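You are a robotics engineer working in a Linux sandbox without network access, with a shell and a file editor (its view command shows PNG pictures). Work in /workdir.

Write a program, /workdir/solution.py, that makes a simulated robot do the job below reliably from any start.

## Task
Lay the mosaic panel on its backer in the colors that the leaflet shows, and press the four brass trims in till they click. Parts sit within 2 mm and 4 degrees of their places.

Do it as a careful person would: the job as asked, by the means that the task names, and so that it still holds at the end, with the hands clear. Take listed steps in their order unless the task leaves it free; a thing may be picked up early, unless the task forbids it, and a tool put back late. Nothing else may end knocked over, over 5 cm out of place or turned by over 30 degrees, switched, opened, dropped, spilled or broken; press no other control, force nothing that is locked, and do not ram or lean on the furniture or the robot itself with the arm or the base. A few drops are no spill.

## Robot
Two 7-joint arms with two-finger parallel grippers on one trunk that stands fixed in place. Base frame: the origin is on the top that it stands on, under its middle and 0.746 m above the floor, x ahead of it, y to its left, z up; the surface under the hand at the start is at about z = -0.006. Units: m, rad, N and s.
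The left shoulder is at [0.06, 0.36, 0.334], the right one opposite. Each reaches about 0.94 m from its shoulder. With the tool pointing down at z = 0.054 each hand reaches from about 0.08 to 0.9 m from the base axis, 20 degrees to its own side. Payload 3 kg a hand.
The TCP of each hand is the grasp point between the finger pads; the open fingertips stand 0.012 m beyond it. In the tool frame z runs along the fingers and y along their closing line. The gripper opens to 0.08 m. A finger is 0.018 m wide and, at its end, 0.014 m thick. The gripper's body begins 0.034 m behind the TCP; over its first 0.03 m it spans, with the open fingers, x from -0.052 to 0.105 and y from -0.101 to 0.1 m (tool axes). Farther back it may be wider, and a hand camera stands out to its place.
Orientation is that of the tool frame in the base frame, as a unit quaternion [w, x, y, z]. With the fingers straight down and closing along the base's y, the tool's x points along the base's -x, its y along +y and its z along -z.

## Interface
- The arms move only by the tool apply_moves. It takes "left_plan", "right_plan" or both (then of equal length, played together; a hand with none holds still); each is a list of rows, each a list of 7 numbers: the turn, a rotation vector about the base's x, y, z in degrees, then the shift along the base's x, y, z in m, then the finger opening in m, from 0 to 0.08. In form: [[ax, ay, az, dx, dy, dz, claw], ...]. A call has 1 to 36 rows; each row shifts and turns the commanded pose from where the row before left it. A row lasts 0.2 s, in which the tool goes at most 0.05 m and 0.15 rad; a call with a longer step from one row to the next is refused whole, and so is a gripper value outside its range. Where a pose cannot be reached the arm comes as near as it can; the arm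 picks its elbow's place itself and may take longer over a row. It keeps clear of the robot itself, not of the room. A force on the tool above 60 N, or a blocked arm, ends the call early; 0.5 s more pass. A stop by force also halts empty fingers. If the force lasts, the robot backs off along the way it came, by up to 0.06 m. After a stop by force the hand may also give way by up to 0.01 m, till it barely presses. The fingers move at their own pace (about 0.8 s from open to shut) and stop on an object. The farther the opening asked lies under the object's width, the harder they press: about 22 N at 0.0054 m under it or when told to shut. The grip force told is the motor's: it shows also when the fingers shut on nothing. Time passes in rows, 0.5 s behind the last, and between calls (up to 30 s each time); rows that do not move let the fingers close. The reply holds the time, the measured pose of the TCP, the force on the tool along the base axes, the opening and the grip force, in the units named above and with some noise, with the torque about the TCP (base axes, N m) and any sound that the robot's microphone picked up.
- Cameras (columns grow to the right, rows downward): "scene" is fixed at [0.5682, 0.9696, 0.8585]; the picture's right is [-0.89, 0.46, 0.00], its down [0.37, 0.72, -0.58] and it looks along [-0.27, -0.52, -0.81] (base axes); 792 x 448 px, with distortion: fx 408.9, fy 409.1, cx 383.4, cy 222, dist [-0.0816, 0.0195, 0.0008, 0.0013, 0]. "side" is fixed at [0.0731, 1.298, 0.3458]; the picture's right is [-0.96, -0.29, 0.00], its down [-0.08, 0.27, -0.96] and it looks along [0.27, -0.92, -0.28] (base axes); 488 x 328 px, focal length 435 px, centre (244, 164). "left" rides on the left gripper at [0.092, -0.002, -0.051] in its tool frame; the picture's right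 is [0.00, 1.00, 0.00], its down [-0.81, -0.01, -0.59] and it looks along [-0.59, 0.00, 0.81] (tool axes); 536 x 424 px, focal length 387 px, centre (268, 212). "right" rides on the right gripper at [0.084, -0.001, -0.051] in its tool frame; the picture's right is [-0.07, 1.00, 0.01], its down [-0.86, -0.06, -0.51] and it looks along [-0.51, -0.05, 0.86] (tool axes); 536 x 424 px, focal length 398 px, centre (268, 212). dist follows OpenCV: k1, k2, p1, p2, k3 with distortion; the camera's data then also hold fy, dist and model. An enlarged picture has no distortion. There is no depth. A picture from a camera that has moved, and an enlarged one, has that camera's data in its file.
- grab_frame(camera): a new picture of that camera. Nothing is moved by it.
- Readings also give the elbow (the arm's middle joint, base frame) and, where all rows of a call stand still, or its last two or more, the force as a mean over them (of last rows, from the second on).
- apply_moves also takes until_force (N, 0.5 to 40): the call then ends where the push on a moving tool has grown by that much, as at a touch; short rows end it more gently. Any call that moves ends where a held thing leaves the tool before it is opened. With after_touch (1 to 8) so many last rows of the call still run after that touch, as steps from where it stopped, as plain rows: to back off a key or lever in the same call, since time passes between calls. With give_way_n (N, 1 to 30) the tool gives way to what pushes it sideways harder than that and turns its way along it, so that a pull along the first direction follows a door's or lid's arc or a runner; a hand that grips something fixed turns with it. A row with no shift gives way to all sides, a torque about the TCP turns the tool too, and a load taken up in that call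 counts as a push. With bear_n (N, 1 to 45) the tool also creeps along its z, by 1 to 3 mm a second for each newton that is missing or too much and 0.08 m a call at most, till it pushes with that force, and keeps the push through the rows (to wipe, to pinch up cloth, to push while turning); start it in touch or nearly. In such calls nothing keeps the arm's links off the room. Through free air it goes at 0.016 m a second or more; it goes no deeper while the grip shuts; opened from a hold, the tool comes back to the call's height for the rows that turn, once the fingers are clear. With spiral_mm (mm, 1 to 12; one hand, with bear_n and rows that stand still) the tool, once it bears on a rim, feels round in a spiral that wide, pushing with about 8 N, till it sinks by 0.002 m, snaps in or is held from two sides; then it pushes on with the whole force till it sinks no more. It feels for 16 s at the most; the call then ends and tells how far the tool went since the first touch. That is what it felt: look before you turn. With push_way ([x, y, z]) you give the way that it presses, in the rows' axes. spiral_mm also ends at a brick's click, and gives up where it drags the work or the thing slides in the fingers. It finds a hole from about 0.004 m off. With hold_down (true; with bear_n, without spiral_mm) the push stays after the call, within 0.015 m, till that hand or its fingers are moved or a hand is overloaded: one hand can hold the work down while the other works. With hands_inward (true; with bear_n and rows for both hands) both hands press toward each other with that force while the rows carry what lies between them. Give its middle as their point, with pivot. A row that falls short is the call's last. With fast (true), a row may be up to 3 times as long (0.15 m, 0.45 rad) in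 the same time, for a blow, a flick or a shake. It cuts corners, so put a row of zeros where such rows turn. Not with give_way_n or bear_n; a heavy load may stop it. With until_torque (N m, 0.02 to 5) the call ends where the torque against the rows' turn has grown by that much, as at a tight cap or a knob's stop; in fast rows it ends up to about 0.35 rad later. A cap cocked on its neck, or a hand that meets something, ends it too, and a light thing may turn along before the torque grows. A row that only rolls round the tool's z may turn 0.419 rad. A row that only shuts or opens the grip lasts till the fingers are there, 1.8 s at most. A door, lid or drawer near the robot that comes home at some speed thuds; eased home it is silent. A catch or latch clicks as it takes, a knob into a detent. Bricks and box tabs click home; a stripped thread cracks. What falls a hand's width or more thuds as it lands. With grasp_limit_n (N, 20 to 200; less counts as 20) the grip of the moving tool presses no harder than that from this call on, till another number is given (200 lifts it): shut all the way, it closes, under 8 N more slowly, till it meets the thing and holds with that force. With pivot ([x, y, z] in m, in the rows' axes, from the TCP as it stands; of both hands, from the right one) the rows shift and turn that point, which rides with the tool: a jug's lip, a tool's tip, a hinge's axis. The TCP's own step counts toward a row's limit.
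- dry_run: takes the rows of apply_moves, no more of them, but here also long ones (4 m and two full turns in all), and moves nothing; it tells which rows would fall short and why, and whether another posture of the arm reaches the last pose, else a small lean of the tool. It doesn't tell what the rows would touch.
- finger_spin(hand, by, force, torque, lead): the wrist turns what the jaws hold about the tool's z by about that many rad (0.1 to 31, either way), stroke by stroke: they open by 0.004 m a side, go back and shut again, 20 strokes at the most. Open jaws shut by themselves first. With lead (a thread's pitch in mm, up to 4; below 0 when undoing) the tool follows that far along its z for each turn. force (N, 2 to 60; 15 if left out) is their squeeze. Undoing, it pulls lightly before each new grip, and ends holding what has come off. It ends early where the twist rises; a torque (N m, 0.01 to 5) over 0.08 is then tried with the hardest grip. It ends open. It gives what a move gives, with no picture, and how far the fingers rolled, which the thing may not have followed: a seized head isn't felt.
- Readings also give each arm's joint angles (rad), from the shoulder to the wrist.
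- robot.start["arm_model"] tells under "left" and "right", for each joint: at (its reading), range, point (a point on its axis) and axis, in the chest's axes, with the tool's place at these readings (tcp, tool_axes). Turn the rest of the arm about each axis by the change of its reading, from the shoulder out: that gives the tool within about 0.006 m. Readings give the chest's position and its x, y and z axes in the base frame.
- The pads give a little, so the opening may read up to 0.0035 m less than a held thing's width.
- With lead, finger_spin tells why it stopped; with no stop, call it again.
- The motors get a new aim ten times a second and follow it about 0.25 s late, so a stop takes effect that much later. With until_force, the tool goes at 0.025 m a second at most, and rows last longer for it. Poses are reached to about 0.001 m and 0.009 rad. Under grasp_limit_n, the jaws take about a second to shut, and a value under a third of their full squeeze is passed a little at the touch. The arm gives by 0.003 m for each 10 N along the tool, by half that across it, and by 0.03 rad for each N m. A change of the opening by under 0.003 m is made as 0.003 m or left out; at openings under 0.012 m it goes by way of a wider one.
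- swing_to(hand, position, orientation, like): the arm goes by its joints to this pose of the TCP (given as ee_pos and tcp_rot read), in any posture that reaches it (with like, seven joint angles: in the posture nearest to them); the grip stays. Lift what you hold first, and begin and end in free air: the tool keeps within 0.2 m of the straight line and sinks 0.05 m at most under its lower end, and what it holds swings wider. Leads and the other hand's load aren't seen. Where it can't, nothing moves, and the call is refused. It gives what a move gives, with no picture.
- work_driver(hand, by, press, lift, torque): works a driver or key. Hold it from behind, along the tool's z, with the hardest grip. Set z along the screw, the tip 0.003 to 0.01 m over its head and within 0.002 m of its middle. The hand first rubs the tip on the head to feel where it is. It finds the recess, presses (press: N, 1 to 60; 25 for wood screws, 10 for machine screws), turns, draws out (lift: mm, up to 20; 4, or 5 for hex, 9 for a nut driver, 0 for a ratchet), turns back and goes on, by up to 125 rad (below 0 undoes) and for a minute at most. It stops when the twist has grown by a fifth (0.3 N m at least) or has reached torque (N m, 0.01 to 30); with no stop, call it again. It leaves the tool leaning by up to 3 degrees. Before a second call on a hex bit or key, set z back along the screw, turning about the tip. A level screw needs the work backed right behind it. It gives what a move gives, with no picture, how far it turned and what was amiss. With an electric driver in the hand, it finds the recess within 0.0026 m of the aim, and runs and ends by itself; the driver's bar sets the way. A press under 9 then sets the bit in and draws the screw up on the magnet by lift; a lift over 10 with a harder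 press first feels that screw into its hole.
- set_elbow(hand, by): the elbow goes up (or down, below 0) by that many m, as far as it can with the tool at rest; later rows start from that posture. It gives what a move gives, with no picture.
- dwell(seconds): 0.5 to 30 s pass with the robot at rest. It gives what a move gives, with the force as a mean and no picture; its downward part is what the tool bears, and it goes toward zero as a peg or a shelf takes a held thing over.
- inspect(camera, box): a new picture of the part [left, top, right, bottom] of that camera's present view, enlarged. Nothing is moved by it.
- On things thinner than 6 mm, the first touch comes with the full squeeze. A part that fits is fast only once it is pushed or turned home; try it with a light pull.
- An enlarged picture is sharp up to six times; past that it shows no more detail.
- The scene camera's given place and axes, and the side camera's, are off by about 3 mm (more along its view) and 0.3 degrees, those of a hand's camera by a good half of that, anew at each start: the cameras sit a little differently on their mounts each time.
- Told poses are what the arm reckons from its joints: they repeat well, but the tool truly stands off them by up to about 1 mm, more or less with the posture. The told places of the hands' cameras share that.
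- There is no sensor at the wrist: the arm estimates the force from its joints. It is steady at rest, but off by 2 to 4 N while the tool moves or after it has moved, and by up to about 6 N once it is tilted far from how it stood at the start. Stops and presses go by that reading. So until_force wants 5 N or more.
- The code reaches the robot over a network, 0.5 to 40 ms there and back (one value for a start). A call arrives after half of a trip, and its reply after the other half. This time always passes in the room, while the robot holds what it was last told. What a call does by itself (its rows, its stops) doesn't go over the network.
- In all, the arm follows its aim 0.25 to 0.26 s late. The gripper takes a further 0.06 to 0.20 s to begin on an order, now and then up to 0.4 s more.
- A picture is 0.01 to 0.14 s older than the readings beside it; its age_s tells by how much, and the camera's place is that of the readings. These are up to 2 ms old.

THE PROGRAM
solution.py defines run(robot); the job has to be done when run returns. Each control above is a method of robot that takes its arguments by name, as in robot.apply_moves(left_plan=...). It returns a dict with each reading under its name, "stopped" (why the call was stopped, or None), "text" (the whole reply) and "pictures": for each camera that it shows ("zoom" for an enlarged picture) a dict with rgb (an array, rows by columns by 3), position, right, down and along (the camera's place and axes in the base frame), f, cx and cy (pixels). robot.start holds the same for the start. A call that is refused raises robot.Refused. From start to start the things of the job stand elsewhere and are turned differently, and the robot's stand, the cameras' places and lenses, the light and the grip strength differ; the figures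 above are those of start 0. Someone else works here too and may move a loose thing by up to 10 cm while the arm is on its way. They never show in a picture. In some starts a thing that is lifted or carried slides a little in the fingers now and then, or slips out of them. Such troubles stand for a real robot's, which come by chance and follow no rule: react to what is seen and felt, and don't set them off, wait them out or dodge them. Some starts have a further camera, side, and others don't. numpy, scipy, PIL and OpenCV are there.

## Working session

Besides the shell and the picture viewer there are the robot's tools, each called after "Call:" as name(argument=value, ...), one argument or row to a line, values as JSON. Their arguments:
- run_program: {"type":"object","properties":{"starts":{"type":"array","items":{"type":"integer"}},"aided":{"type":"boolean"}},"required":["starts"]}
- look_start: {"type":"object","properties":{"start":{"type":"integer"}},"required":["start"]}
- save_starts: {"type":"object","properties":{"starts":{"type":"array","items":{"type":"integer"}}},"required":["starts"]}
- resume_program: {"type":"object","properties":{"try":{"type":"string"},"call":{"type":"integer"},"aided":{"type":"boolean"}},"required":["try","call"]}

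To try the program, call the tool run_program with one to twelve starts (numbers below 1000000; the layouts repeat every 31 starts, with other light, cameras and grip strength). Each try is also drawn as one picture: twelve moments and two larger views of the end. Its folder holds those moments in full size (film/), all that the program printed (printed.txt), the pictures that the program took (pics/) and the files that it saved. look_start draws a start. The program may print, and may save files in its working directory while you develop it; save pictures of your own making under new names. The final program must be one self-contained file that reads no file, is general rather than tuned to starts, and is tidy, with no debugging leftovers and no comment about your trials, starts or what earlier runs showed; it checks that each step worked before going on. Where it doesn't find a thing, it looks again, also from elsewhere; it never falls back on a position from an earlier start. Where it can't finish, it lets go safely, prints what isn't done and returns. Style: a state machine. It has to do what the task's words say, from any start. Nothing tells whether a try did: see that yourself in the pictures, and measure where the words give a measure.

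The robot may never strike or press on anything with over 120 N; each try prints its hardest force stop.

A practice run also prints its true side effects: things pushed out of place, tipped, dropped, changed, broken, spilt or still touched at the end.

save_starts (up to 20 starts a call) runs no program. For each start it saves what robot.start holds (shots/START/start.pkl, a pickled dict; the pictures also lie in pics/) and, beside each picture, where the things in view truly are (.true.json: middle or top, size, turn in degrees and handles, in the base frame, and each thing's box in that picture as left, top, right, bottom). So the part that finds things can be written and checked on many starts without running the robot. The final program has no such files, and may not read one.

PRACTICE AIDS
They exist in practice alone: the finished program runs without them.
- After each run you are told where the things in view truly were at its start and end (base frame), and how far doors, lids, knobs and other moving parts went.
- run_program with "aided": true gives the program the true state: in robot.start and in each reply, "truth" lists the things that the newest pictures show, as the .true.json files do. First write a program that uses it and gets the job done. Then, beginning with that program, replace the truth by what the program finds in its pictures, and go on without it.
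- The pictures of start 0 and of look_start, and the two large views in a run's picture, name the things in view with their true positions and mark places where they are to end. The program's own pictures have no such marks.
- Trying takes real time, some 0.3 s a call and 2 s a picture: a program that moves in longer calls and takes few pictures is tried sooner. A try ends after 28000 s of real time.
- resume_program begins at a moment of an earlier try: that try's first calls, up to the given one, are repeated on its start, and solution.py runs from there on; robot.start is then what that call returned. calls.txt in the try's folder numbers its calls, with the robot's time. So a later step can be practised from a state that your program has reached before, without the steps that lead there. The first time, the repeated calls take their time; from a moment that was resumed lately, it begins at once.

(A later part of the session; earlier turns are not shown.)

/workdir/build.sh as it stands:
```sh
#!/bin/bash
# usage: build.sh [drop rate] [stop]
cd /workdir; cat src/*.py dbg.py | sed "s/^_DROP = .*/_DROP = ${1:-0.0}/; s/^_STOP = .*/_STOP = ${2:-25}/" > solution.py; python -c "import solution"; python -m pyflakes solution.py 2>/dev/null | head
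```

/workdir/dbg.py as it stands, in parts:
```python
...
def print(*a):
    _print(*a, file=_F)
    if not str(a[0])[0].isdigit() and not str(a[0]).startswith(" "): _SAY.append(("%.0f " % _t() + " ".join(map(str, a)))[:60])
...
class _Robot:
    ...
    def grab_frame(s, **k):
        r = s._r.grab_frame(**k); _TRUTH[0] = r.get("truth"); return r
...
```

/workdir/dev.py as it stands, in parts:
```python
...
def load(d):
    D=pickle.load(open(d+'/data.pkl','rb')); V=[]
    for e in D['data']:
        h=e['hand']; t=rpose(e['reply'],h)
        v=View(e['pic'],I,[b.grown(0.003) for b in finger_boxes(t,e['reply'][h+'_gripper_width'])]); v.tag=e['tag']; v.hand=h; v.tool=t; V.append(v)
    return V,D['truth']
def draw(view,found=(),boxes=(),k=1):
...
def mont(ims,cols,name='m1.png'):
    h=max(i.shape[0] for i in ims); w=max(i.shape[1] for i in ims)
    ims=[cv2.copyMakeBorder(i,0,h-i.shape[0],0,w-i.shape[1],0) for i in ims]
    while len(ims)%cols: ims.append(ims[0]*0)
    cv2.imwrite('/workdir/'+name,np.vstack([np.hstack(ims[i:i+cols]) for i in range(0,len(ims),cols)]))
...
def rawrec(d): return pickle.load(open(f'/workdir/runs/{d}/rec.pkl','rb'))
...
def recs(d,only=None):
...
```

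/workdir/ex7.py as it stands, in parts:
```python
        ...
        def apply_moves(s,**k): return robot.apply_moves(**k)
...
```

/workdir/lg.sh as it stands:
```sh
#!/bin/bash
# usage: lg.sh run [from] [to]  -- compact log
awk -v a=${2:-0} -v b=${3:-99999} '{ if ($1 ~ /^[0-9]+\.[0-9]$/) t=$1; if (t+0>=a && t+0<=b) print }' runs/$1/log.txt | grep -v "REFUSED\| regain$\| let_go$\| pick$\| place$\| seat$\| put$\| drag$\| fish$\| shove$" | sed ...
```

```bash
cd /workdir && ./lg.sh 030_start1 | grep -v "^ #.*box\|^ touch\|^ #.*backer" | head -230
```

```text
 0.0 clear
 10.3 find
 17.0 scout
 39.2 gauge
 heard None | stopped stopped in row 13 (right hand): the force on the tool passed its limit
 heard None | stopped stopped in row 1 (right hand): the force on the tool passed its limit 
 backer [ 0.3548 -0.1209 -0.0051] -92.80 deg scale 0.9869 [[ 1.1, 3.1, -0.7]), array([-1.5, -0.2, -5.9])]
 102.6 survey
 parts 19 of 19, cpu 5.1
 144.1 FORCE short trim right [ 0.221 -0.383 0.003] [True, False]
 lifted along 0.042 width 11.1 F [ 0.4 0.1 -1.1] T [ 0.17 0.08 -0.09]
 172.4 hand_over
 advanced left [ 0.3348 -0.1163 0.1418] F [-1.7 -2.2 -0.5] w 0.035 
 wanted [ 0.3342 -0.116 0.1413]
 advanced right [ 0.23 -0.1022 0.1921] F [2. 0.1 1.6] w 0.0181 
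 #26 stray brass 129 0.97 ([0.19 , 0.228, 0.005]), 'yaw 87 tilt 0 h 12')
 hand_overs 34 upside down 10
 269.7 CHOOSE left fish None short trim [0.19 0.228] [ 0.11 -0.319] lean 0 cost 6.6 cpu 1.3
 lifted along -0.042 width 15.0 F [ 1.8 -0.3 0.3] T [-0.25 0.01 0.23]
 295.2 hand_over
 advanced right [ 0.3418 -0.096 0.1408] F [ 0.9 -0.2 1.3] w 0.0351 
 wanted [ 0.342 -0.0966 0.1406]
 advanced left [ 0.2591 -0.0338 0.191 ] F [ 0.7 -3.2 -0.7] w 0.022 
 #31 stray brass 129 0.94 ([0.19 , 0.23 , 0.007]), 'yaw 87 tilt 1 h 16')
 367.5 FORCE long trim right [ 0.237 -0.104 0.003] [False, False]
 lifted along 0.042 width 11.2 F [-0.6 1.6 -0.5] T [-0.08 0.05 0.13]
 379.3 hand_over
 advanced left [ 0.2582 -0.0846 0.1412] F [ 1.3 -2.4 -1.3] w 0.0348 
 wanted [ 0.258 -0.0845 0.1413]
 advanced right [ 0.342 -0.1479 0.1919] F [2.4 0.2 1.3] w 0.0181 
 #36 stray brass 256 0.97 ([ 0.23 , -0.11 , 0.005]), 'yaw 88 tilt 0 h 12')
 hand_overs 136 upside down 68
 444.7 CHOOSE left fish None long trim [ 0.23 -0.11] [0.07 0.019] lean 0 cost 5.1 cpu 1.3
 lifted along -0.042 width 15.2 F [ 0.6 0.2 -2.4] T [-0.26 0.03 0.26]
 468.9 hand_over
 advanced right [ 0.3416 -0.0971 0.1403] F [-0.1 0.6 1.3] w 0.0354 
 wanted [ 0.342 -0.0966 0.1406]
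 advanced left [ 0.2579 -0.0346 0.1912] F [-0.1 -3.6 -1.7] w 0.0222 
 #41 stray brass 256 0.97 ([ 0.23 , -0.11 , 0.007]), 'yaw 88 tilt 4 h 16')
 541.8 FORCE long tile left [ 0.318 0.093 -0. ] [True, True]
 564.4 hand_over
 advanced right [ 0.2732 -0.1236 0.1393] F [-0.4 1.2 1. ] w 0.0351 
 wanted [ 0.2735 -0.1237 0.1394]
 advanced left [ 0.2916 -0.0217 0.1897] F [ 0.6 0.3 -1. ] w 0.0291 
 #46 stray white 97 0.83 ([0.333, 0.09 , 0.011]), 'yaw 87 tilt 13 h 23')
 true [0.436 0.084 0.004] 67.0 0
 true [0.331 0.089 0.01 ] -93.0 90
 636.4 CHOOSE right fish None long tile [0.333 0.09 ] [-0.003 -0. ] lean 0 cost 0.1 cpu 0.7
 #49 stray white 97 0.87 ([0.331, 0.089, 0.012]), 'yaw 87 tilt 4 h 23')
 true [0.436 0.084 0.004] 67.0 0
 true [0.33 0.089 0.01 ] -93.0 90
 684.4 CHOOSE right shove None long tile [0.331 0.089] [0.001 0.014] lean 0 cost 0.1 cpu 1.0
 #53 stray white 97 0.79 ([0.331, 0.104, 0.011]), 'yaw 87 tilt 3 h 23')
 true [0.436 0.084 0.004] 67.0 0
 true [0.331 0.104 0.01 ] -93.0 90
 728.2 CHOOSE right fish None long tile [0.331 0.104] [-0.001 0.005] lean 0 cost 0.1 cpu 0.7
 #56 stray white 97 0.78 ([0.332, 0.109, 0.011]), 'yaw 88 tilt 11 h 23')
 true [0.436 0.084 0.004] 67.0 0
 true [0.33 0.109 0.01 ] -93.0 90
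 775.6 CHOOSE right fish None long tile [0.332 0.109] [-0.002 0. ] lean 0 cost 0.1 cpu 0.7
 #59 stray white 97 0.67 ([0.331, 0.109, 0.011]), 'yaw 87 tilt 6 h 23')
 true [0.436 0.084 0.004] 67.0 0
 true [0.33 0.108 0.01 ] -93.0 90
 822.4 CHOOSE right shove None long tile [0.331 0.109] [-0.014 0.001] lean 0 cost 0.1 cpu 1.1
 #63 stray white 97 0.78 ([0.317, 0.111, 0.011]), 'yaw 87 tilt 3 h 23')
 true [0.436 0.084 0.004] 67.0 0
 true [0.317 0.111 0.01 ] -93.0 90
 868.1 CHOOSE right fish None long tile [0.317 0.111] [ 0.013 -0.002] lean 0 cost 0.1 cpu 0.7
 #66 stray white 97 0.83 ([0.33 , 0.109, 0.011]), 'yaw 87 tilt 3 h 23')
 true [0.436 0.084 0.004] 67.0 0
 true [0.33 0.109 0.01 ] -93.0 90
 918.7 CHOOSE right shove None long tile [0.33 0.109] [-0.014 0.001] lean 0 cost 0.1 cpu 1.0
 #70 stray white 97 0.87 ([0.317, 0.111, 0.011]), 'yaw 87 tilt 2 h 23')
 true [0.436 0.084 0.004] 67.0 0
 true [0.317 0.11 0.01 ] -93.0 90
 965.4 CHOOSE right shove None long tile [0.317 0.111] [0.001 0.014] lean 0 cost 0.1 cpu 0.9
 #74 stray white 97 0.83 ([0.319, 0.125, 0.012]), 'yaw 87 tilt 10 h 23')
 true [0.436 0.084 0.004] 67.0 0
 true [0.317 0.124 0.01 ] -93.0 90
1010.1 CHOOSE right fish None long tile [0.319 0.125] [ 0.011 -0.015] lean 0 cost 0.1 cpu 0.7
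 #77 stray white 97 0.80 ([0.33 , 0.109, 0.011]), 'yaw 87 tilt 3 h 23')
 true [0.436 0.084 0.004] 67.0 0
 true [0.33 0.109 0.01 ] -93.0 90
1059.0 CHOOSE right shove None long tile [0.33 0.109] [-0.001 -0.014] lean 0 cost 0.1 cpu 1.3
 #81 stray white 97 0.71 ([0.333, 0.095, 0.011]), 'yaw 87 tilt 15 h 23')
 true [0.436 0.084 0.004] 67.0 0
 true [0.33 0.095 0.01 ] -93.0 90
1105.0 CHOOSE right fish None long tile [0.333 0.095] [-0.003 0.014] lean 0 cost 0.1 cpu 0.7
 #84 stray white 97 0.86 ([0.331, 0.11 , 0.011]), 'yaw 87 tilt 3 h 23')
 true [0.436 0.084 0.004] 67.0 0
 true [0.33 0.109 0.01 ] -93.0 90
1154.3 CHOOSE right shove None long tile [0.331 0.11 ] [ 0.014 -0.001] lean 0 cost 0.1 cpu 1.4
 #88 stray white 97 0.79 ([0.345, 0.109, 0.011]), 'yaw 87 tilt 4 h 23')
 true [0.436 0.084 0.004] 67.0 0
 true [0.345 0.109 0.01 ] -93.0 90
1198.2 CHOOSE right fish None long tile [0.345 0.109] [-0.015 -0. ] lean 0 cost 0.1 cpu 0.7
 #91 stray white 97 0.24 ([0.415, 0.08 , 0.024]), 'yaw 54 tilt 11 h 23')
 true [0.436 0.084 0.004] 67.0 0
 true [0.33 0.109 0.01 ] -93.0 90
1248.2 CHOOSE right pick brass short trim of step 7 short trim [ 0.284 -0.45 ] [0.077 0.452] lean 0 cost 3.5 cpu 0.1
 lifted along 0.000 width 10.8 F [-1.4 1.8 -1.8] T [-0.19 -0.12 0.03]
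 width -1.0
 heard snap | stopped stopped in row 12 (right hand): the force on the tool changed by as mu
1292.7 latch
1298.0 CHOOSE right pick None short trim [0.19 0.23] [ 0.14 -0.101] lean 0 cost 0.4 cpu 1.1
pick: there is no free way for the arm
 #97 stray brass 129 0.97 ([0.19 , 0.23 , 0.007]), 'yaw 87 tilt 2 h 16')
 #97 stray white 97 0.37 ([0.105, 0.297, 0.01 ]), 'yaw 53 tilt 11 h 23')
1326.5 survey
 parts 17 of 18, cpu 12.2
 #113 stray white 97 0.62 ([ 0.406, -0.055, 0.021]), 'yaw 88 tilt 4 h 10')
 #116 stray white 97 0.00 None
 #119 stray white 97 0.95 ([0.329, 0.11 , 0.011]), 'yaw 87 tilt 5 h 23')
 true [0.436 0.084 0.004] 67.0 0
 true [0.33 0.109 0.01 ] -93.0 90
1479.3 CHOOSE right fish None long tile [0.329 0.11 ] [ 0.001 -0.001] lean 0 cost 0.1 cpu 1.7
 #122 stray white 97 0.95 ([0.332, 0.109, 0.011]), 'yaw 87 tilt 6 h 23')
 true [0.436 0.084 0.004] 67.0 0
 true [0.331 0.109 0.01 ] -92.0 90
1526.8 CHOOSE right shove None long tile [0.332 0.109] [0.001 0.014] lean 0 cost 0.1 cpu 2.0
 #126 stray white 97 0.85 ([0.331, 0.124, 0.011]), 'yaw 87 tilt 4 h 23')
 true [0.436 0.084 0.004] 67.0 0
 true [0.332 0.123 0.01 ] -92.0 90
1572.5 CHOOSE right fish None long tile [0.331 0.124] [-0.001 0.006] lean 0 cost 0.1 cpu 1.8
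 #129 stray white 97 0.77 ([0.331, 0.129, 0.011]), 'yaw 87 tilt 3 h 23')
 true [0.436 0.084 0.004] 67.0 0
 true [0.331 0.129 0.01 ] -93.0 90
1623.7 CHOOSE right fish None long tile [0.331 0.129] [-0.001 -0. ] lean 0 cost 0.1 cpu 1.7
 #132 stray white 97 0.86 ([0.33 , 0.129, 0.011]), 'yaw 87 tilt 2 h 23')
 true [0.436 0.084 0.004] 67.0 0
 true [0.33 0.129 0.01 ] -93.0 90
1673.3 CHOOSE right shove None long tile [0.33 0.129] [0.001 0.014] lean 0 cost 0.1 cpu 2.1
 #136 stray white 97 0.97 ([0.331, 0.144, 0.011]), 'yaw 87 tilt 0 h 23')
 true [0.436 0.084 0.004] 67.0 0
 true [0.331 0.144 0.01 ] -93.0 90
1721.1 CHOOSE right fish None long tile [0.331 0.144] [-0.001 0.005] lean 0 cost 0.1 cpu 1.8
 #139 stray white 97 0.97 ([0.33 , 0.149, 0.011]), 'yaw 87 tilt 1 h 23')
 true [0.436 0.084 0.004] 67.0 0
 true [0.33 0.149 0.01 ] -93.0 90
1770.6 CHOOSE right fish None long tile [0.33 0.149] [-0. -0.] lean 0 cost 0.1 cpu 1.8
 #142 stray white 97 0.96 ([0.33 , 0.149, 0.011]), 'yaw 87 tilt 1 h 23')
 true [0.436 0.084 0.004] 67.0 0
 true [0.331 0.149 0.01 ] -93.0 90
1820.5 CHOOSE right shove None long tile [0.33 0.149] [-0.014 0.001] lean 0 cost 0.1 cpu 2.2
 #146 stray white 97 0.97 ([0.318, 0.151, 0.011]), 'yaw 87 tilt 0 h 23')
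 true [0.436 0.084 0.004] 67.0 0
 true [0.318 0.151 0.01 ] -93.0 90
1869.0 CHOOSE right fish None long tile [0.318 0.151] [ 0.012 -0.001] lean 0 cost 0.1 cpu 1.9
 #149 stray white 97 0.96 ([0.329, 0.149, 0.011]), 'yaw 87 tilt 2 h 23')
 true [0.436 0.084 0.004] 67.0 0
 true [0.33 0.149 0.01 ] -93.0 90
1920.0 CHOOSE right shove None long tile [0.329 0.149] [-0.001 -0.014] lean 0 cost 0.1 cpu 2.5
 #153 stray white 97 0.96 ([0.33 , 0.136, 0.011]), 'yaw 87 tilt 1 h 23')
 true [0.436 0.084 0.004] 67.0 0
 true [0.33 0.136 0.01 ] -93.0 90
1966.4 CHOOSE right fish None long tile [0.33 0.136] [ 0. -0.007] lean 0 cost 0.1 cpu 2.0
 #156 stray white 97 0.90 ([0.33 , 0.129, 0.011]), 'yaw 87 tilt 2 h 23')
 true [0.436 0.084 0.004] 67.0 0
 true [0.33 0.129 0.01 ] -93.0 90
2014.0 CHOOSE right shove None long tile [0.33 0.129] [-0.014 0.001] lean 0 cost 0.1 cpu 2.3
 #160 stray white 97 0.97 ([0.317, 0.131, 0.011]), 'yaw 87 tilt 0 h 23')
 true [0.436 0.084 0.004] 67.0 0
 true [0.317 0.131 0.01 ] -93.0 90
2059.6 CHOOSE right fish None long tile [0.317 0.131] [ 0.013 -0.002] lean 0 cost 0.1 cpu 2.0
 #163 stray white 97 0.78 ([0.331, 0.13 , 0.011]), 'yaw 87 tilt 4 h 23')
 true [0.436 0.084 0.004] 67.0 0
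 true [0.33 0.13 0.01] -93.0 90
2111.6 CHOOSE right shove None long tile [0.331 0.13 ] [-0.001 -0.014] lean 0 cost 0.1 cpu 2.5
 #167 stray white 97 0.90 ([0.328, 0.117, 0.012]), 'yaw 87 tilt 8 h 23')
 true [0.436 0.084 0.004] 67.0 0
 true [0.329 0.116 0.01 ] -93.0 90
2158.0 CHOOSE right fish None long tile [0.328 0.117] [ 0.002 -0.007] lean 0 cost 0.1 cpu 2.0
 #170 stray white 97 0.96 ([0.33 , 0.109, 0.011]), 'yaw 87 tilt 4 h 23')
 true [0.436 0.084 0.004] 67.0 0
 true [0.33 0.109 0.01 ] -93.0 90
2207.5 CHOOSE right shove None long tile [0.33 0.109] [-0.014 0.001] lean 0 cost 0.1 cpu 2.3
 #174 stray white 97 0.87 ([0.315, 0.111, 0.011]), 'yaw 87 tilt 4 h 23')
 true [0.436 0.084 0.004] 67.0 0
 true [0.316 0.111 0.01 ] -93.0 90
2253.8 CHOOSE right fish None long tile [0.315 0.111] [ 0.015 -0.002] lean 0 cost 0.1 cpu 1.8
 #177 stray white 97 0.95 ([0.331, 0.109, 0.011]), 'yaw 87 tilt 5 h 23')
 true [0.436 0.084 0.004] 67.0 0
 true [0.33 0.109 0.01 ] -93.0 90
2303.8 CHOOSE right shove None long tile [0.331 0.109] [-0.001 -0.014] lean 0 cost 0.1 cpu 2.4
 #181 stray white 97 0.95 ([0.33 , 0.096, 0.011]), 'yaw 87 tilt 4 h 23')
 true [0.436 0.084 0.004] 67.0 0
 true [0.33 0.096 0.01 ] -93.0 90
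2348.8 CHOOSE right fish None long tile [0.33 0.096] [-0. 0.013] lean 0 cost 0.1 cpu 1.8
 #184 stray white 97 0.95 ([0.331, 0.109, 0.011]), 'yaw 87 tilt 3 h 23')
 true [0.436 0.084 0.004] 67.0 0
 true [0.331 0.109 0.01 ] -93.0 90
2397.7 CHOOSE right shove None long tile [0.331 0.109] [ 0.014 -0.001] lean 0 cost 0.1 cpu 2.7
 #188 stray white 97 0.94 ([0.346, 0.109, 0.011]), 'yaw 87 tilt 6 h 23')
 true [0.436 0.084 0.004] 67.0 0
 true [0.345 0.109 0.01 ] -93.0 90
2442.9 CHOOSE right fish None long tile [0.346 0.109] [-0.016 -0. ] lean 0 cost 0.1 cpu 2.0
 #191 stray white 97 0.47 ([0.43 , 0.083, 0.018]), 'yaw 66 tilt 10 h 10')
 true [0.436 0.084 0.004] 67.0 0
 true [0.331 0.109 0.01 ] -92.0 90
2492.2 CHOOSE right pick None short trim [0.19 0.23] [ 0.14 -0.101] lean 0 cost 0.3 cpu 1.3
 lifted along -0.026 width 11.3 F [-1.2 2.6 0.5] T [-0.06 0.12 -0.19]
 width -0.5
put: the part did not come down on the table
 #196 stray brass 129 0.97 ([ 0.291, -0.45 , 0.008]), 'yaw 177 tilt 5 h 16')
 #196 stray white 97 0.00 None
2592.1 survey
 parts 17 of 18, cpu 13.7
 #212 stray white 97 0.00 None
 #215 stray white 97 0.00 None
 #218 stray white 97 0.00 None
 true [0.436 0.084 0.004] 67.0 0
 true [0.333 0.108 0.01 ] -93.0 90
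 #221 stray white 97 0.90 ([0.334, 0.108, 0.011]), 'yaw 87 tilt 4 h 23')
 true [0.333 0.108 0.01 ] -93.0 90
2755.1 CHOOSE right shove None long tile [0.334 0.108] [ 0.014 -0.001] lean 0 cost 0.1 cpu 1.7
 #225 stray white 97 0.83 ([0.348, 0.108, 0.011]), 'yaw 87 tilt 6 h 23')
 true [0.436 0.084 0.004] 67.0 0
 true [0.347 0.108 0.01 ] -93.0 90
2794.4 CHOOSE left shove None long tile [0.348 0.108] [0.001 0.014] lean 0 cost 0.1 cpu 1.3
 #229 stray white 97 0.79 ([0.35 , 0.122, 0.011]), 'yaw 87 tilt 3 h 23')
 true [0.436 0.084 0.004] 67.0 0
 true [0.349 0.122 0.01 ] -93.0 90
2845.5 CHOOSE right fish None long tile [0.35 0.122] [-0.02 0.007] lean 0 cost 0.5 cpu 1.0
 #232 stray white 97 0.91 ([0.331, 0.129, 0.011]), 'yaw 87 tilt 6 h 23')
 true [0.436 0.084 0.004] 67.0 0
 true [0.33 0.129 0.01 ] -93.0 90
2911.2 CHOOSE right shove None long tile [0.331 0.129] [ 0.014 -0.001] lean 0 cost 0.1 cpu 1.8
 #236 stray white 97 0.85 ([0.344, 0.129, 0.011]), 'yaw 87 tilt 6 h 23')
 true [0.436 0.084 0.004] 67.0 0
 true [0.344 0.129 0.01 ] -93.0 90
```

```bash
cd /workdir && ./lg.sh 030_start1 0 110; echo ...; ./lg.sh 030_start1 2490 2595 | grep -v true; echo ...; ./lg.sh 030_start1 2950 | grep -v "true" | tail -40
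```

```text
 0.0 clear
 10.3 find
 17.0 scout
 39.2 gauge
 heard None | stopped stopped in row 13 (right hand): the force on the tool passed its limit
 touch 11.4 over table, 14.9 over lowest
 heard None | stopped stopped in row 1 (right hand): the force on the tool passed its limit 
 backer [ 0.3548 -0.1209 -0.0051] -92.80 deg scale 0.9869 [[ 1.1, 3.1, -0.7]), array([-1.5, -0.2, -5.9])]
 102.6 survey
 parts 19 of 19, cpu 5.1
...
2492.2 CHOOSE right pick None short trim [0.19 0.23] [ 0.14 -0.101] lean 0 cost 0.3 cpu 1.3
 #192 box 0.97 d [ 2. -0.2 0. ] [ 0. 0. -0.3]
 touch -0.4 over table, 5.6 over lowest
 lifted along -0.026 width 11.3 F [-1.2 2.6 0.5] T [-0.06 0.12 -0.19]
 width -0.5
 touch 24.2 over table, 28.9 over lowest
put: the part did not come down on the table
 touch 24.1 over table, 29.0 over lowest
 touch 1.3 over table, 7.3 over lowest
 #193 backer 0.86 d [-0.2 -0.5 -0. ] -0.02 deg
 #196 stray brass 129 0.97 ([ 0.291, -0.45 , 0.008]), 'yaw 177 tilt 5 h 16')
 #196 stray white 97 0.00 None
2592.1 survey
 parts 17 of 18, cpu 13.7
 #212 stray white 97 0.00 None
 #215 stray white 97 0.00 None
 #218 stray white 97 0.00 None
 #221 stray white 97 0.90 ([0.334, 0.108, 0.011]), 'yaw 87 tilt 4 h 23')
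...
 #242 backer 0.90 d [ 0.1 -1.2 0.2] -0.14 deg
 touch 22.2 over table, 4.4 over lowest
3107.4 latch
 touch 27.3 over table, 3.7 over lowest
 heard None | stopped stopped in row 2 (right hand): the force on the tool passed its limit 
latch: the brass short trim of step 7 has not clicked
 #243 backer 0.62 d [ 1.3 1.2 -0. ] 0.27 deg
 #243 backer 0.62 d [ 1.3 1.2 -0. ] 0.27 deg
3121.8 find
 #245 backer 0.63 d [-0. 0.3 -0. ] 0.02 deg
 #245 backer 0.63 d [-0. 0.3 -0. ] 0.02 deg
3128.3 find
 #247 backer 0.63 d [ 0.1 -0.3 -0. ] -0.02 deg
 #247 backer 0.63 d [ 0.1 -0.3 -0. ] -0.02 deg
3132.9 find
 #250 backer 0.62 d [ 0.3 0.1 -0. ] -0.02 deg
 #250 backer 0.62 d [ 0.3 0.1 -0. ] -0.02 deg
3140.2 find
 #252 backer 0.63 d [ 0.6 0. -0. ] -0.03 deg
 #252 backer 0.63 d [ 0.6 0. -0. ] -0.03 deg
3144.6 find
 #254 backer 0.60 d [ 0.2 0.2 -0. ] -0.01 deg
 #254 backer 0.60 d [ 0.2 0.2 -0. ] -0.01 deg
3149.4 find
 #256 backer 0.64 d [ 0.4 -0.1 -0. ] -0.03 deg
 #256 backer 0.64 d [ 0.4 -0.1 -0. ] -0.02 deg
3154.1 find
 #258 backer 0.64 d [ 0.8 0.1 -0. ] -0.01 deg
 #258 backer 0.64 d [ 0.8 0.1 -0. ] -0.01 deg
3158.7 find
 #261 backer 0.63 d [ 0.3 0.4 -0. ] 0.01 deg
 #261 backer 0.63 d [ 0.3 0.4 -0. ] 0.01 deg
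3165.9 find
 #263 backer 0.63 d [ 0.4 0.1 -0. ] 0.00 deg
 #263 backer 0.63 d [ 0.4 0.1 -0. ] 0.00 deg
3170.4 find
 #265 backer 0.64 d [ 0.4 0.2 -0. ] 0.03 deg
 #265 backer 0.64 d [ 0.4 0.2 -0. ] 0.03 deg
3175.4 finish
Not done: brass short trim of step 7, brass long trim of step 8, brass long trim of step 8, white long tile of step 2, black short
```

```bash
cd /workdir && ls runs/030_start1; grep -n "" runs/030_start1/calls.txt | awk -F: '{print}' | sed -n 35,75p | cut -c1-260
```

```text
calls.txt
film
film.png
lay.pkl
log.txt
pics
printed.txt
rec.pkl
solution.py
sw.pkl
35:35 52.4 s apply_moves
36:36 52.4 s grab_frame
37:37 55.3 s swing_to
38:38 56.0 s apply_moves
39:39 56.1 s grab_frame
40:40 57.9 s swing_to
41:41 58.6 s apply_moves
42:42 58.6 s grab_frame
43:43 60.4 s apply_moves
44:44 62.4 s swing_to
45:45 65.3 s apply_moves
46:46 65.9 s apply_moves
47:47 69.4 s swing_to
48:48 71.1 s swing_to
49:49 73.4 s swing_to
50:50 75.4 s swing_to
51:51 77.9 s swing_to
52:52 80.0 s swing_to
53:53 80.8 s apply_moves
54:54 80.8 s grab_frame
55:55 82.6 s swing_to
56:56 83.3 s apply_moves
57:57 83.3 s grab_frame
58:58 86.0 s swing_to
59:59 86.8 s apply_moves
60:60 86.8 s grab_frame
61:61 93.4 s swing_to
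62:62 94.2 s apply_moves
63:63 94.2 s grab_frame
64:64 101.8 s swing_to
65:65 102.6 s apply_moves
66:66 102.6 s grab_frame
67:67 105.0 s apply_moves
68:68 108.5 s swing_to
69:69 111.3 s swing_to
70:70 114.1 s swing_to
71:71 116.8 s swing_to
72:72 117.6 s apply_moves
73:73 117.6 s grab_frame
74:74 120.1 s swing_to
75:75 120.9 s apply_moves
```

```bash
cd /workdir && grep -l "passed its limit" runs/*/log.txt | while read f; do echo $f; grep -B3 -A1 "passed its limit" $f | cut -c1-150 | head -24; done; cat runs/030_start1/printed.txt | head
```

```text
runs/027_start3/log.txt
  75.6 scout
 107.8 gauge
    ASTRAY t=117.3 right [ 0.325 -0.219  0.096] from [ 0.15 -0.36  0.62  2.88  0.38  0.59  1.99] like [ 0.34 -0.11  0.16  2.96  1.42  0.4   0.71] got 
    heard None | stopped stopped (right hand): the force on the tool passed its limit at 69 N (the readings are fro
gauge: stopped (right hand): the force on the tool passed its limit at 69 N (the readings are from after the stop); the commanded pose is now the meas
 117.3 let_go
runs/029_start1/log.txt
 281.3 put
put: the hand has no room there
 281.3 let_go
    heard None | stopped stopped in row 24 (left hand): the force on the tool passed its limit 
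    touch 32.3 over table, 37.3 over lowest
runs/030_start1/log.txt
  10.3 find
  17.0 scout
  39.2 gauge
    heard None | stopped stopped in row 13 (right hand): the force on the tool passed its limit
    touch 11.4 over table, 14.9 over lowest
    heard None | stopped stopped in row 1 (right hand): the force on the tool passed its limit 
    backer [ 0.3548 -0.1209 -0.0051] -92.80 deg scale 0.9869 [array([ 1.1,  3.1, -0.7]), array([-1.5, -0.2, -5.9])]
--
    touch 22.2 over table, 4.4 over lowest
3107.4 latch
    touch 27.3 over table, 3.7 over lowest
    heard None | stopped stopped in row 2 (right hand): the force on the tool passed its limit 
latch: the brass short trim of step 7 has not clicked
4 2513 put: the part did not come down on the table; 3115 latch: the brass short trim of step 7 has not clicked; 3182 Not done: brass short trim of step 7, brass long trim o
```

```bash
cd /workdir && cat > solution.py <<'E'
import numpy as np
def run(robot):
    r = robot.start
    print({k: np.round(v, 4).tolist() for k, v in r.items() if k.startswith("right")})
    r = robot.apply_moves(right_plan=[[0,0,0,0,0,-0.002,0]]*17, until_force=6)
    print(r["text"][:1500])
    robot.grab_frame(camera="scene"); robot.grab_frame(camera="right")
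    r = robot.apply_moves(right_plan=[[0,0,0,0,0,0.02,0]]*2)
    print(r["text"][:1500])
E
```

```text
(no output)
```

Call:
resume_program(
  try="030_start1",
  call=44,
  aided=true,
)

```text
start 1: the program ran to its end; ended at 66 s after 4 calls; force stops 0; side effects: none; picture: runs/031_start1/film.png
truly, at the start (base frame, m): ribbed backer middle [0.355, -0.121, 0.002], turned -93.0 degrees; long white tile middle [0.436, 0.084, -0.001], turned 67.0 degrees; short black tile middle [0.35, -0.362, -0.001], turned -114.0 degrees; medium brown tile middle [0.46, 0.199, -0.001], turned -89.0 degrees; medium green tile middle [0.268, 0.26, -0.001], turned -86.0 degrees; long brown tile middle [0.416, -0.341, -0.001], turned -87.0 degrees; short white tile middle [0.236, -0.317, -0.001], turned -116.0 degrees; short brown tile middle [0.118, -0.206, -0.001], turned -141.0 degrees; medium white tile middle [0.131, 0.16, -0.001], turned -75.0 degrees; long black tile middle [0.273, 0.126, -0.001], turned 85.0 degrees; long green tile middle [0.392, 0.127, -0.001], turned -100.0 degrees; medium black tile middle [0.228, 0.127, -0.001], turned -100.0 degrees; short brown tile middle [0.285, -0.299, -0.001], turned -93.0 degrees; medium brown tile middle [0.347, 0.258, -0.001], turned -96.0 degrees; short green tile middle [0.386, 0.232, -0.001], turned -98.0 degrees; long white tile middle [0.318, 0.092, -0.001], turned -94.0 degrees
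truly, at the end (base frame, m): ribbed backer middle [0.355, -0.121, 0.002], turned -93.0 degrees; long white tile middle [0.436, 0.084, -0.001], turned 67.0 degrees; short black tile middle [0.35, -0.362, -0.001], turned -114.0 degrees; medium brown tile middle [0.46, 0.199, -0.001], turned -89.0 degrees; medium green tile middle [0.268, 0.26, -0.001], turned -86.0 degrees; long brown tile middle [0.416, -0.341, -0.001], turned -87.0 degrees; short white tile middle [0.236, -0.317, -0.001], turned -116.0 degrees; short brown tile middle [0.118, -0.206, -0.001], turned -141.0 degrees; medium white tile middle [0.131, 0.16, -0.001], turned -75.0 degrees; long black tile middle [0.273, 0.126, -0.001], turned 85.0 degrees; long green tile middle [0.392, 0.127, -0.001], turned -100.0 degrees; medium black tile middle [0.228, 0.127, -0.001], turned -100.0 degrees; short brown tile middle [0.285, -0.299, -0.001], turned -93.0 degrees; medium brown tile middle [0.347, 0.258, -0.001], turned -96.0 degrees; short green tile middle [0.386, 0.232, -0.001], turned -98.0 degrees; long white tile middle [0.318, 0.092, -0.001], turned -94.0 degrees
{'right_ee_pos': [0.3678, -0.1221, 0.0412], 'right_tcp_rot': [0.001, -0.361, 0.933, -0.001], 'right_ft_force': [0.8, 0.9, 0.8], 'right_torque': [0.1, 0.16, 0.09], 'right_gripper_width': 0.0, 'right_grasp_force': 20.0, 'right_joint angles': [0.665, 0.272, -0.007, 2.728, -0.003, 0.14, -0.075], 'right_elbow': [0.19, -0.2591, 0.6159]}
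time_s: 65.3
left_ee_pos: [0.1942, 0.8401, 0.4464]
left_tcp_rot: [0.0, 0.0, 1.0, 0.0]
left_ft_force: [1.7, -1.8, 0.0]
left_torque: [0.17, 0.14, 0.22]
left_gripper_width: 0.08
left_grasp_force: 0.0
left_joint angles: [-1.246, -0.202, -0.047, 2.0, -0.01, 1.342, -1.29]
left_elbow: [0.0621, 0.3777, 0.66]
right_ee_pos: [0.3685, -0.1209, 0.0223]
right_tcp_rot: [0.001, -0.362, 0.932, -0.001]
right_ft_force: [0.6, 1.0, -2.2]
right_torque: [-0.04, 0.15, -0.04]
right_gripper_width: 0.0
right_grasp_force: 20.5
right_joint angles: [0.665, 0.344, -0.007, 2.705, -0.007, 0.091, -0.073]
right_elbow: [0.205, -0.2469, 0.6041]
right joints allow a turn about the tool's z of: [2.967, -4.363]
chest position: [-0.0, -0.0, 0.3342]
chest axes: [[1.0, 0.0, 0.0], [0.0, 1.0, 0.0], [0.0, 0.0, 1.0]]
stopped in row 12 (right hand): the force on the tool changed by as much as was asked; the commanded pose now lies on the row's line, as far along as the tool got
time_s: 66.4
left_ee_pos: [0.1943, 0.8401, 0.4463]
left_tcp_rot: [0.0, 0.0, 1.0, 0.0]
left_ft_force: [1.9, -1.8, -0.2]
left_torque: [0.17, 0.15, 0.19]
left_gripper_width: 0.08
left_grasp_force: 0.2
left_joint angles: [-1.246, -0.201, -0.047, 2.0, -0.01, 1.342, -1.29]
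left_elbow: [0.0621, 0.3777, 0.66]
right_ee_pos: [0.368, -0.1215, 0.062]
right_tcp_rot: [0.001, -0.362, 0.932, -0.001]
right_ft_force: [0.2, 0.5, -0.9]
right_torque: [-0.03, 0.16, -0.12]
right_gripper_width: 0.0
right_grasp_force: 20.7
right_joint angles: [0.663, 0.195, -0.005, 2.742, -0.009, 0.202, -0.072]
right_elbow: [0.1719, -0.273, 0.6279]
right joints allow a turn about the tool's z of: [2.967, -4.363]
chest position: [-0.0, -0.0, 0.3342]
chest axes: [[1.0, 0.0, 0.0], [0.0, 1.0, 0.0], [0.0, 0.0, 1.0]]
```

```bash
cd /workdir && cat > solution.py <<'E'
import numpy as np
def show(r): print("\n".join(l for l in r["text"].split("\n") if not l.startswith(("left", "chest"))))
def run(robot):
    show(robot.start)
    robot.grab_frame(camera="scene"); robot.grab_frame(camera="right")
    show(robot.apply_moves(right_plan=[[0,0,0,0,0,0.02,0]]*2))
E
python - <<'E'
import pickle, numpy as np
np.set_printoptions(precision=3, suppress=True, linewidth=200)
S = pickle.load(open('/workdir/runs/030_start1/sw.pkl','rb'))
for e in S:
    if 3095 < e['t'] < 3118: print(e['t'], e['hand'], np.array(e['position']), e['q0'], e.get('q1'))
E
```

```text
3096.1 right [ 0.35  -0.242  0.051] [ 0.15   0.077  0.716  2.527  2.789 -0.456 -1.379] None
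3096.1 right [ 0.397 -0.218  0.107] [ 0.15   0.077  0.716  2.527  2.789 -0.456 -1.379] [ 0.518  0.133  0.188  2.672  1.936 -0.183 -0.934]
3098.3 right [ 0.35  -0.242  0.051] [ 0.518  0.133  0.188  2.672  1.936 -0.183 -0.934] None
3098.3 right [ 0.397 -0.228  0.082] [ 0.518  0.133  0.188  2.672  1.936 -0.183 -0.934] [ 0.705  0.148 -0.059  2.791  1.344 -0.045 -0.527]
3099.9 right [ 0.35  -0.242  0.051] [ 0.705  0.148 -0.059  2.791  1.344 -0.045 -0.527] [ 0.962  0.161 -0.384  2.918  0.698  0.098 -0.07 ]
3102.2 right [ 0.349 -0.243  0.05 ] [ 0.962  0.162 -0.384  2.918  0.7    0.098 -0.07 ] [ 0.96   0.161 -0.382  2.922  0.707  0.094 -0.066]
```

Call:
resume_program(
  try="030_start1",
  call=45,
  aided=true,
)

```text
start 1: the program ran to its end; ended at 67 s after 3 calls; force stops 1, the hardest at 60 N; side effects: none; picture: runs/032_start1/film.png
truly, at the start (base frame, m): ribbed backer middle [0.355, -0.121, 0.002], turned -93.0 degrees; long white tile middle [0.436, 0.084, -0.001], turned 67.0 degrees; short black tile middle [0.35, -0.362, -0.001], turned -114.0 degrees; medium brown tile middle [0.46, 0.199, -0.001], turned -89.0 degrees; medium green tile middle [0.268, 0.26, -0.001], turned -86.0 degrees; long brown tile middle [0.416, -0.341, -0.001], turned -87.0 degrees; short white tile middle [0.236, -0.317, -0.001], turned -116.0 degrees; short brown tile middle [0.118, -0.206, -0.001], turned -141.0 degrees; medium white tile middle [0.131, 0.16, -0.001], turned -75.0 degrees; long black tile middle [0.273, 0.126, -0.001], turned 85.0 degrees; long green tile middle [0.392, 0.127, -0.001], turned -100.0 degrees; medium black tile middle [0.228, 0.127, -0.001], turned -100.0 degrees; short brown tile middle [0.285, -0.299, -0.001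], turned -93.0 degrees; medium brown tile middle [0.347, 0.258, -0.001], turned -96.0 degrees; short green tile middle [0.386, 0.232, -0.001], turned -98.0 degrees; long white tile middle [0.318, 0.092, -0.001], turned -94.0 degrees
truly, at the end (base frame, m): ribbed backer middle [0.355, -0.121, 0.002], turned -93.0 degrees; long white tile middle [0.436, 0.084, -0.001], turned 67.0 degrees; short black tile middle [0.35, -0.362, -0.001], turned -114.0 degrees; medium brown tile middle [0.46, 0.199, -0.001], turned -89.0 degrees; medium green tile middle [0.268, 0.26, -0.001], turned -86.0 degrees; short white tile middle [0.236, -0.317, -0.001], turned -116.0 degrees; short brown tile middle [0.118, -0.206, -0.001], turned -141.0 degrees; medium white tile middle [0.131, 0.16, -0.001], turned -75.0 degrees; long black tile middle [0.273, 0.126, -0.001], turned 85.0 degrees; long green tile middle [0.392, 0.127, -0.001], turned -100.0 degrees; medium black tile middle [0.228, 0.127, -0.001], turned -100.0 degrees; short brown tile middle [0.285, -0.299, -0.001], turned -93.0 degrees; medium brown tile middle [0.347, 0.258, -0.001], turned -96.0 degrees; short green tile middle [0.386, 0.232, -0.001], turned -98.0 degrees; long white tile middle [0.318, 0.092, -0.001], turned -94.0 degrees; short brass trim middle [0.221, -0.384, 0.002], turned -79.0 degrees
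time_s: 65.3
right_ee_pos: [0.369, -0.1208, 0.0236]
right_tcp_rot: [0.003, -0.362, 0.932, -0.001]
right_ft_force: [1.8, 1.2, -1.5]
right_torque: [0.04, 0.15, 0.02]
right_gripper_width: 0.0
right_grasp_force: 0.1
right_joint angles: [0.665, 0.34, -0.005, 2.707, -0.005, 0.089, -0.075]
right_elbow: [0.204, -0.2471, 0.6039]
right joints allow a turn about the tool's z of: [2.967, -4.363]
stops so far: 1, the hardest at 60 N
stopped in row 13 (right hand): the force on the tool passed its limit at 60 N (the readings are from after the stop); the commanded pose is now the measured one
time_s: 66.9
right_ee_pos: [0.3679, -0.1215, 0.0622]
right_tcp_rot: [0.003, -0.362, 0.932, 0.0]
right_ft_force: [1.1, 1.2, -0.5]
right_torque: [-0.04, 0.04, 0.1]
right_gripper_width: 0.0
right_grasp_force: 0.1
right_joint angles: [0.66, 0.194, -0.002, 2.744, -0.007, 0.199, -0.073]
right_elbow: [0.172, -0.2731, 0.6279]
right joints allow a turn about the tool's z of: [2.967, -4.363]
stops so far: 1, the hardest at 60 N
```

```bash
cd /workdir && cat dev.py; ./build.sh; python - <<'E'
from dev import *
R = rawrec('030_start1')
print([(i, r['state'], round(r['t'])) for i, r in enumerate(R) if 20<i<44])
E
```

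```text
import glob,pickle,sys,time
exec(''.join(open(f).read() for f in sorted(glob.glob('/workdir/src/*.py'))))
np.set_printoptions(precision=4,suppress=True,linewidth=200)
I=Pose(np.zeros(3),np.eye(3))
def rpose(r,h):
    w,x,y,z=r[h+'_tcp_rot']; return Pose(np.array(r[h+'_ee_pos']),Rotation.from_quat([x,y,z,w]).as_matrix())
def load(d):
    D=pickle.load(open(d+'/data.pkl','rb')); V=[]
    for e in D['data']:
        h=e['hand']; t=rpose(e['reply'],h)
        v=View(e['pic'],I,[b.grown(0.003) for b in finger_boxes(t,e['reply'][h+'_gripper_width'])]); v.tag=e['tag']; v.hand=h; v.tool=t; V.append(v)
    return V,D['truth']
def draw(view,found=(),boxes=(),k=1):
    im=cv2.resize(view.rgb[:,:,::-1].astype(np.uint8),None,fx=k,fy=k,interpolation=cv2.INTER_CUBIC)
    for s in found:
        if s.view is view:
            for p,w in zip(s.pixels,s.weights): cv2.circle(im,tuple(np.round((p*k-.5)*16).astype(int).tolist()),20,(0,int(255*w),int(255*(1-w))),-1,cv2.LINE_AA,4)
    for b in boxes:
        c=view.project(b.corners())*k-.5
        if np.abs(c).max()>5000: continue
        for i,j in itertools.combinations(range(8),2):
            if np.count_nonzero(CORNERS[i]+CORNERS[j])==2: cv2.line(im,tuple(np.round(c[i]*16).astype(int).tolist()),tuple(np.round(c[j]*16).astype(int).tolist()),(255,0,255),1,cv2.LINE_AA,4)
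    return im
def mont(ims,cols,name='m1.png'):
    h=max(i.shape[0] for i in ims); w=max(i.shape[1] for i in ims)
    ims=[cv2.copyMakeBorder(i,0,h-i.shape[0],0,w-i.shape[1],0) for i in ims]
    while len(ims)%cols: ims.append(ims[0]*0)
    cv2.imwrite('/workdir/'+name,np.vstack([np.hstack(ims[i:i+cols]) for i in range(0,len(ims),cols)]))
RUNS=sorted(glob.glob('/workdir/runs/00[78]*'))
K={'s':'short tile','m':'medium tile','l':'long tile'}; C={'wh':'white','bl':'black','br':'brown','gr':'green'}
_w='lwh sbl mbr mgr lbr swh sbr mwh lbl lgr mbl sbr mbr sgr lwh'.split()
ROWS0=[[(K[w[0]],C[w[1:]]) for w in _w[3*i:3*i+3]] for i in range(5)]
def loadcal(d):
    V,T=load(d); C=pickle.load(open('/workdir/cal.pkl','rb'))
    for v in V:
        if (d,v.hand) in C: v.pose=v.told*Pose(*C[d,v.hand][:2])
    c=C[d,'left']
    return V,T,Backer(Pose(*c[2:4]),c[4])
class Stub:
    def __init__(s,i): s.start=pickle.load(open(f'/workdir/shots/{i}/start.pkl','rb'))
def arms(i,foot=0.5):
    room=Room(); room.foot_x[:]=foot; r=Stub(i); A=[Arm(r,h,room) for h in HANDS]; A[0].other,A[1].other=A[1],A[0]; return A
def rawrec(d): return pickle.load(open(f'/workdir/runs/{d}/rec.pkl','rb'))
bx=lambda b: b and Box(Pose(b[0],b[1]),b[2])
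def recs(d,only=None):
    R=rawrec(d) if isinstance(d,str) else d; V=[]
    bx=lambda b: b and Box(Pose(b[0],b[1]),b[2])
    for n in only or range(len(R)):
        e=R[n]
        r=e['told'][1]
        v=View(dict(rgb=cv2.imdecode(e['rgb'],1),position=e['told'][0],right=r[:,0],down=r[:,1],along=r[:,2],f=e['f'],cx=e['c'][0],cy=e['c'][1]),I,[bx(b) for b in e['blockers']])
        v.pose=Pose(*e['pose']); v.n=n; v.state=e['state']; v.hand=e['hand']; v.tool=Pose(*e['tool']); v.load=bx(e['load']); v.t=e['t']; v.part=bx(e['part'])
        v.backer=e['backer'] and Backer(Pose(*e['backer'][:2]),e['backer'][2]); v.slots=make_slots(ROWS0); v.truth=e['truth']; v.mat_tint=e['mat_tint']
        for s,f in zip(v.slots,e['filled']): s.filled=f
        v.slot=None if e['slot'] is None else v.slots[e['slot']]
        V.append(v)
    return V
[(21, 'survey', 144), (22, 'hand_over', 188), (23, 'hand_over', 189), (24, 'search', 243), (25, 'search', 257), (26, 'search', 270), (27, 'hand_over', 311), (28, 'hand_over', 311), (29, 'search', 342), (30, 'search', 354), (31, 'search', 368), (32, 'hand_over', 399), (33, 'hand_over', 400), (34, 'search', 428), (35, 'search', 432), (36, 'search', 445), (37, 'hand_over', 484), (38, 'hand_over', 484), (39, 'search', 526), (40, 'search', 529), (41, 'search', 542), (42, 'hand_over', 579), (43, 'hand_over', 580)]
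```

```bash
cd /workdir && python - <<'E'
from dev import *
R = rawrec('030_start1')
V = recs(R,[22,23,24,25,26,27,28,29,30])
mont([draw(v) for v in V],3)
E
```

```text
(no output)
```

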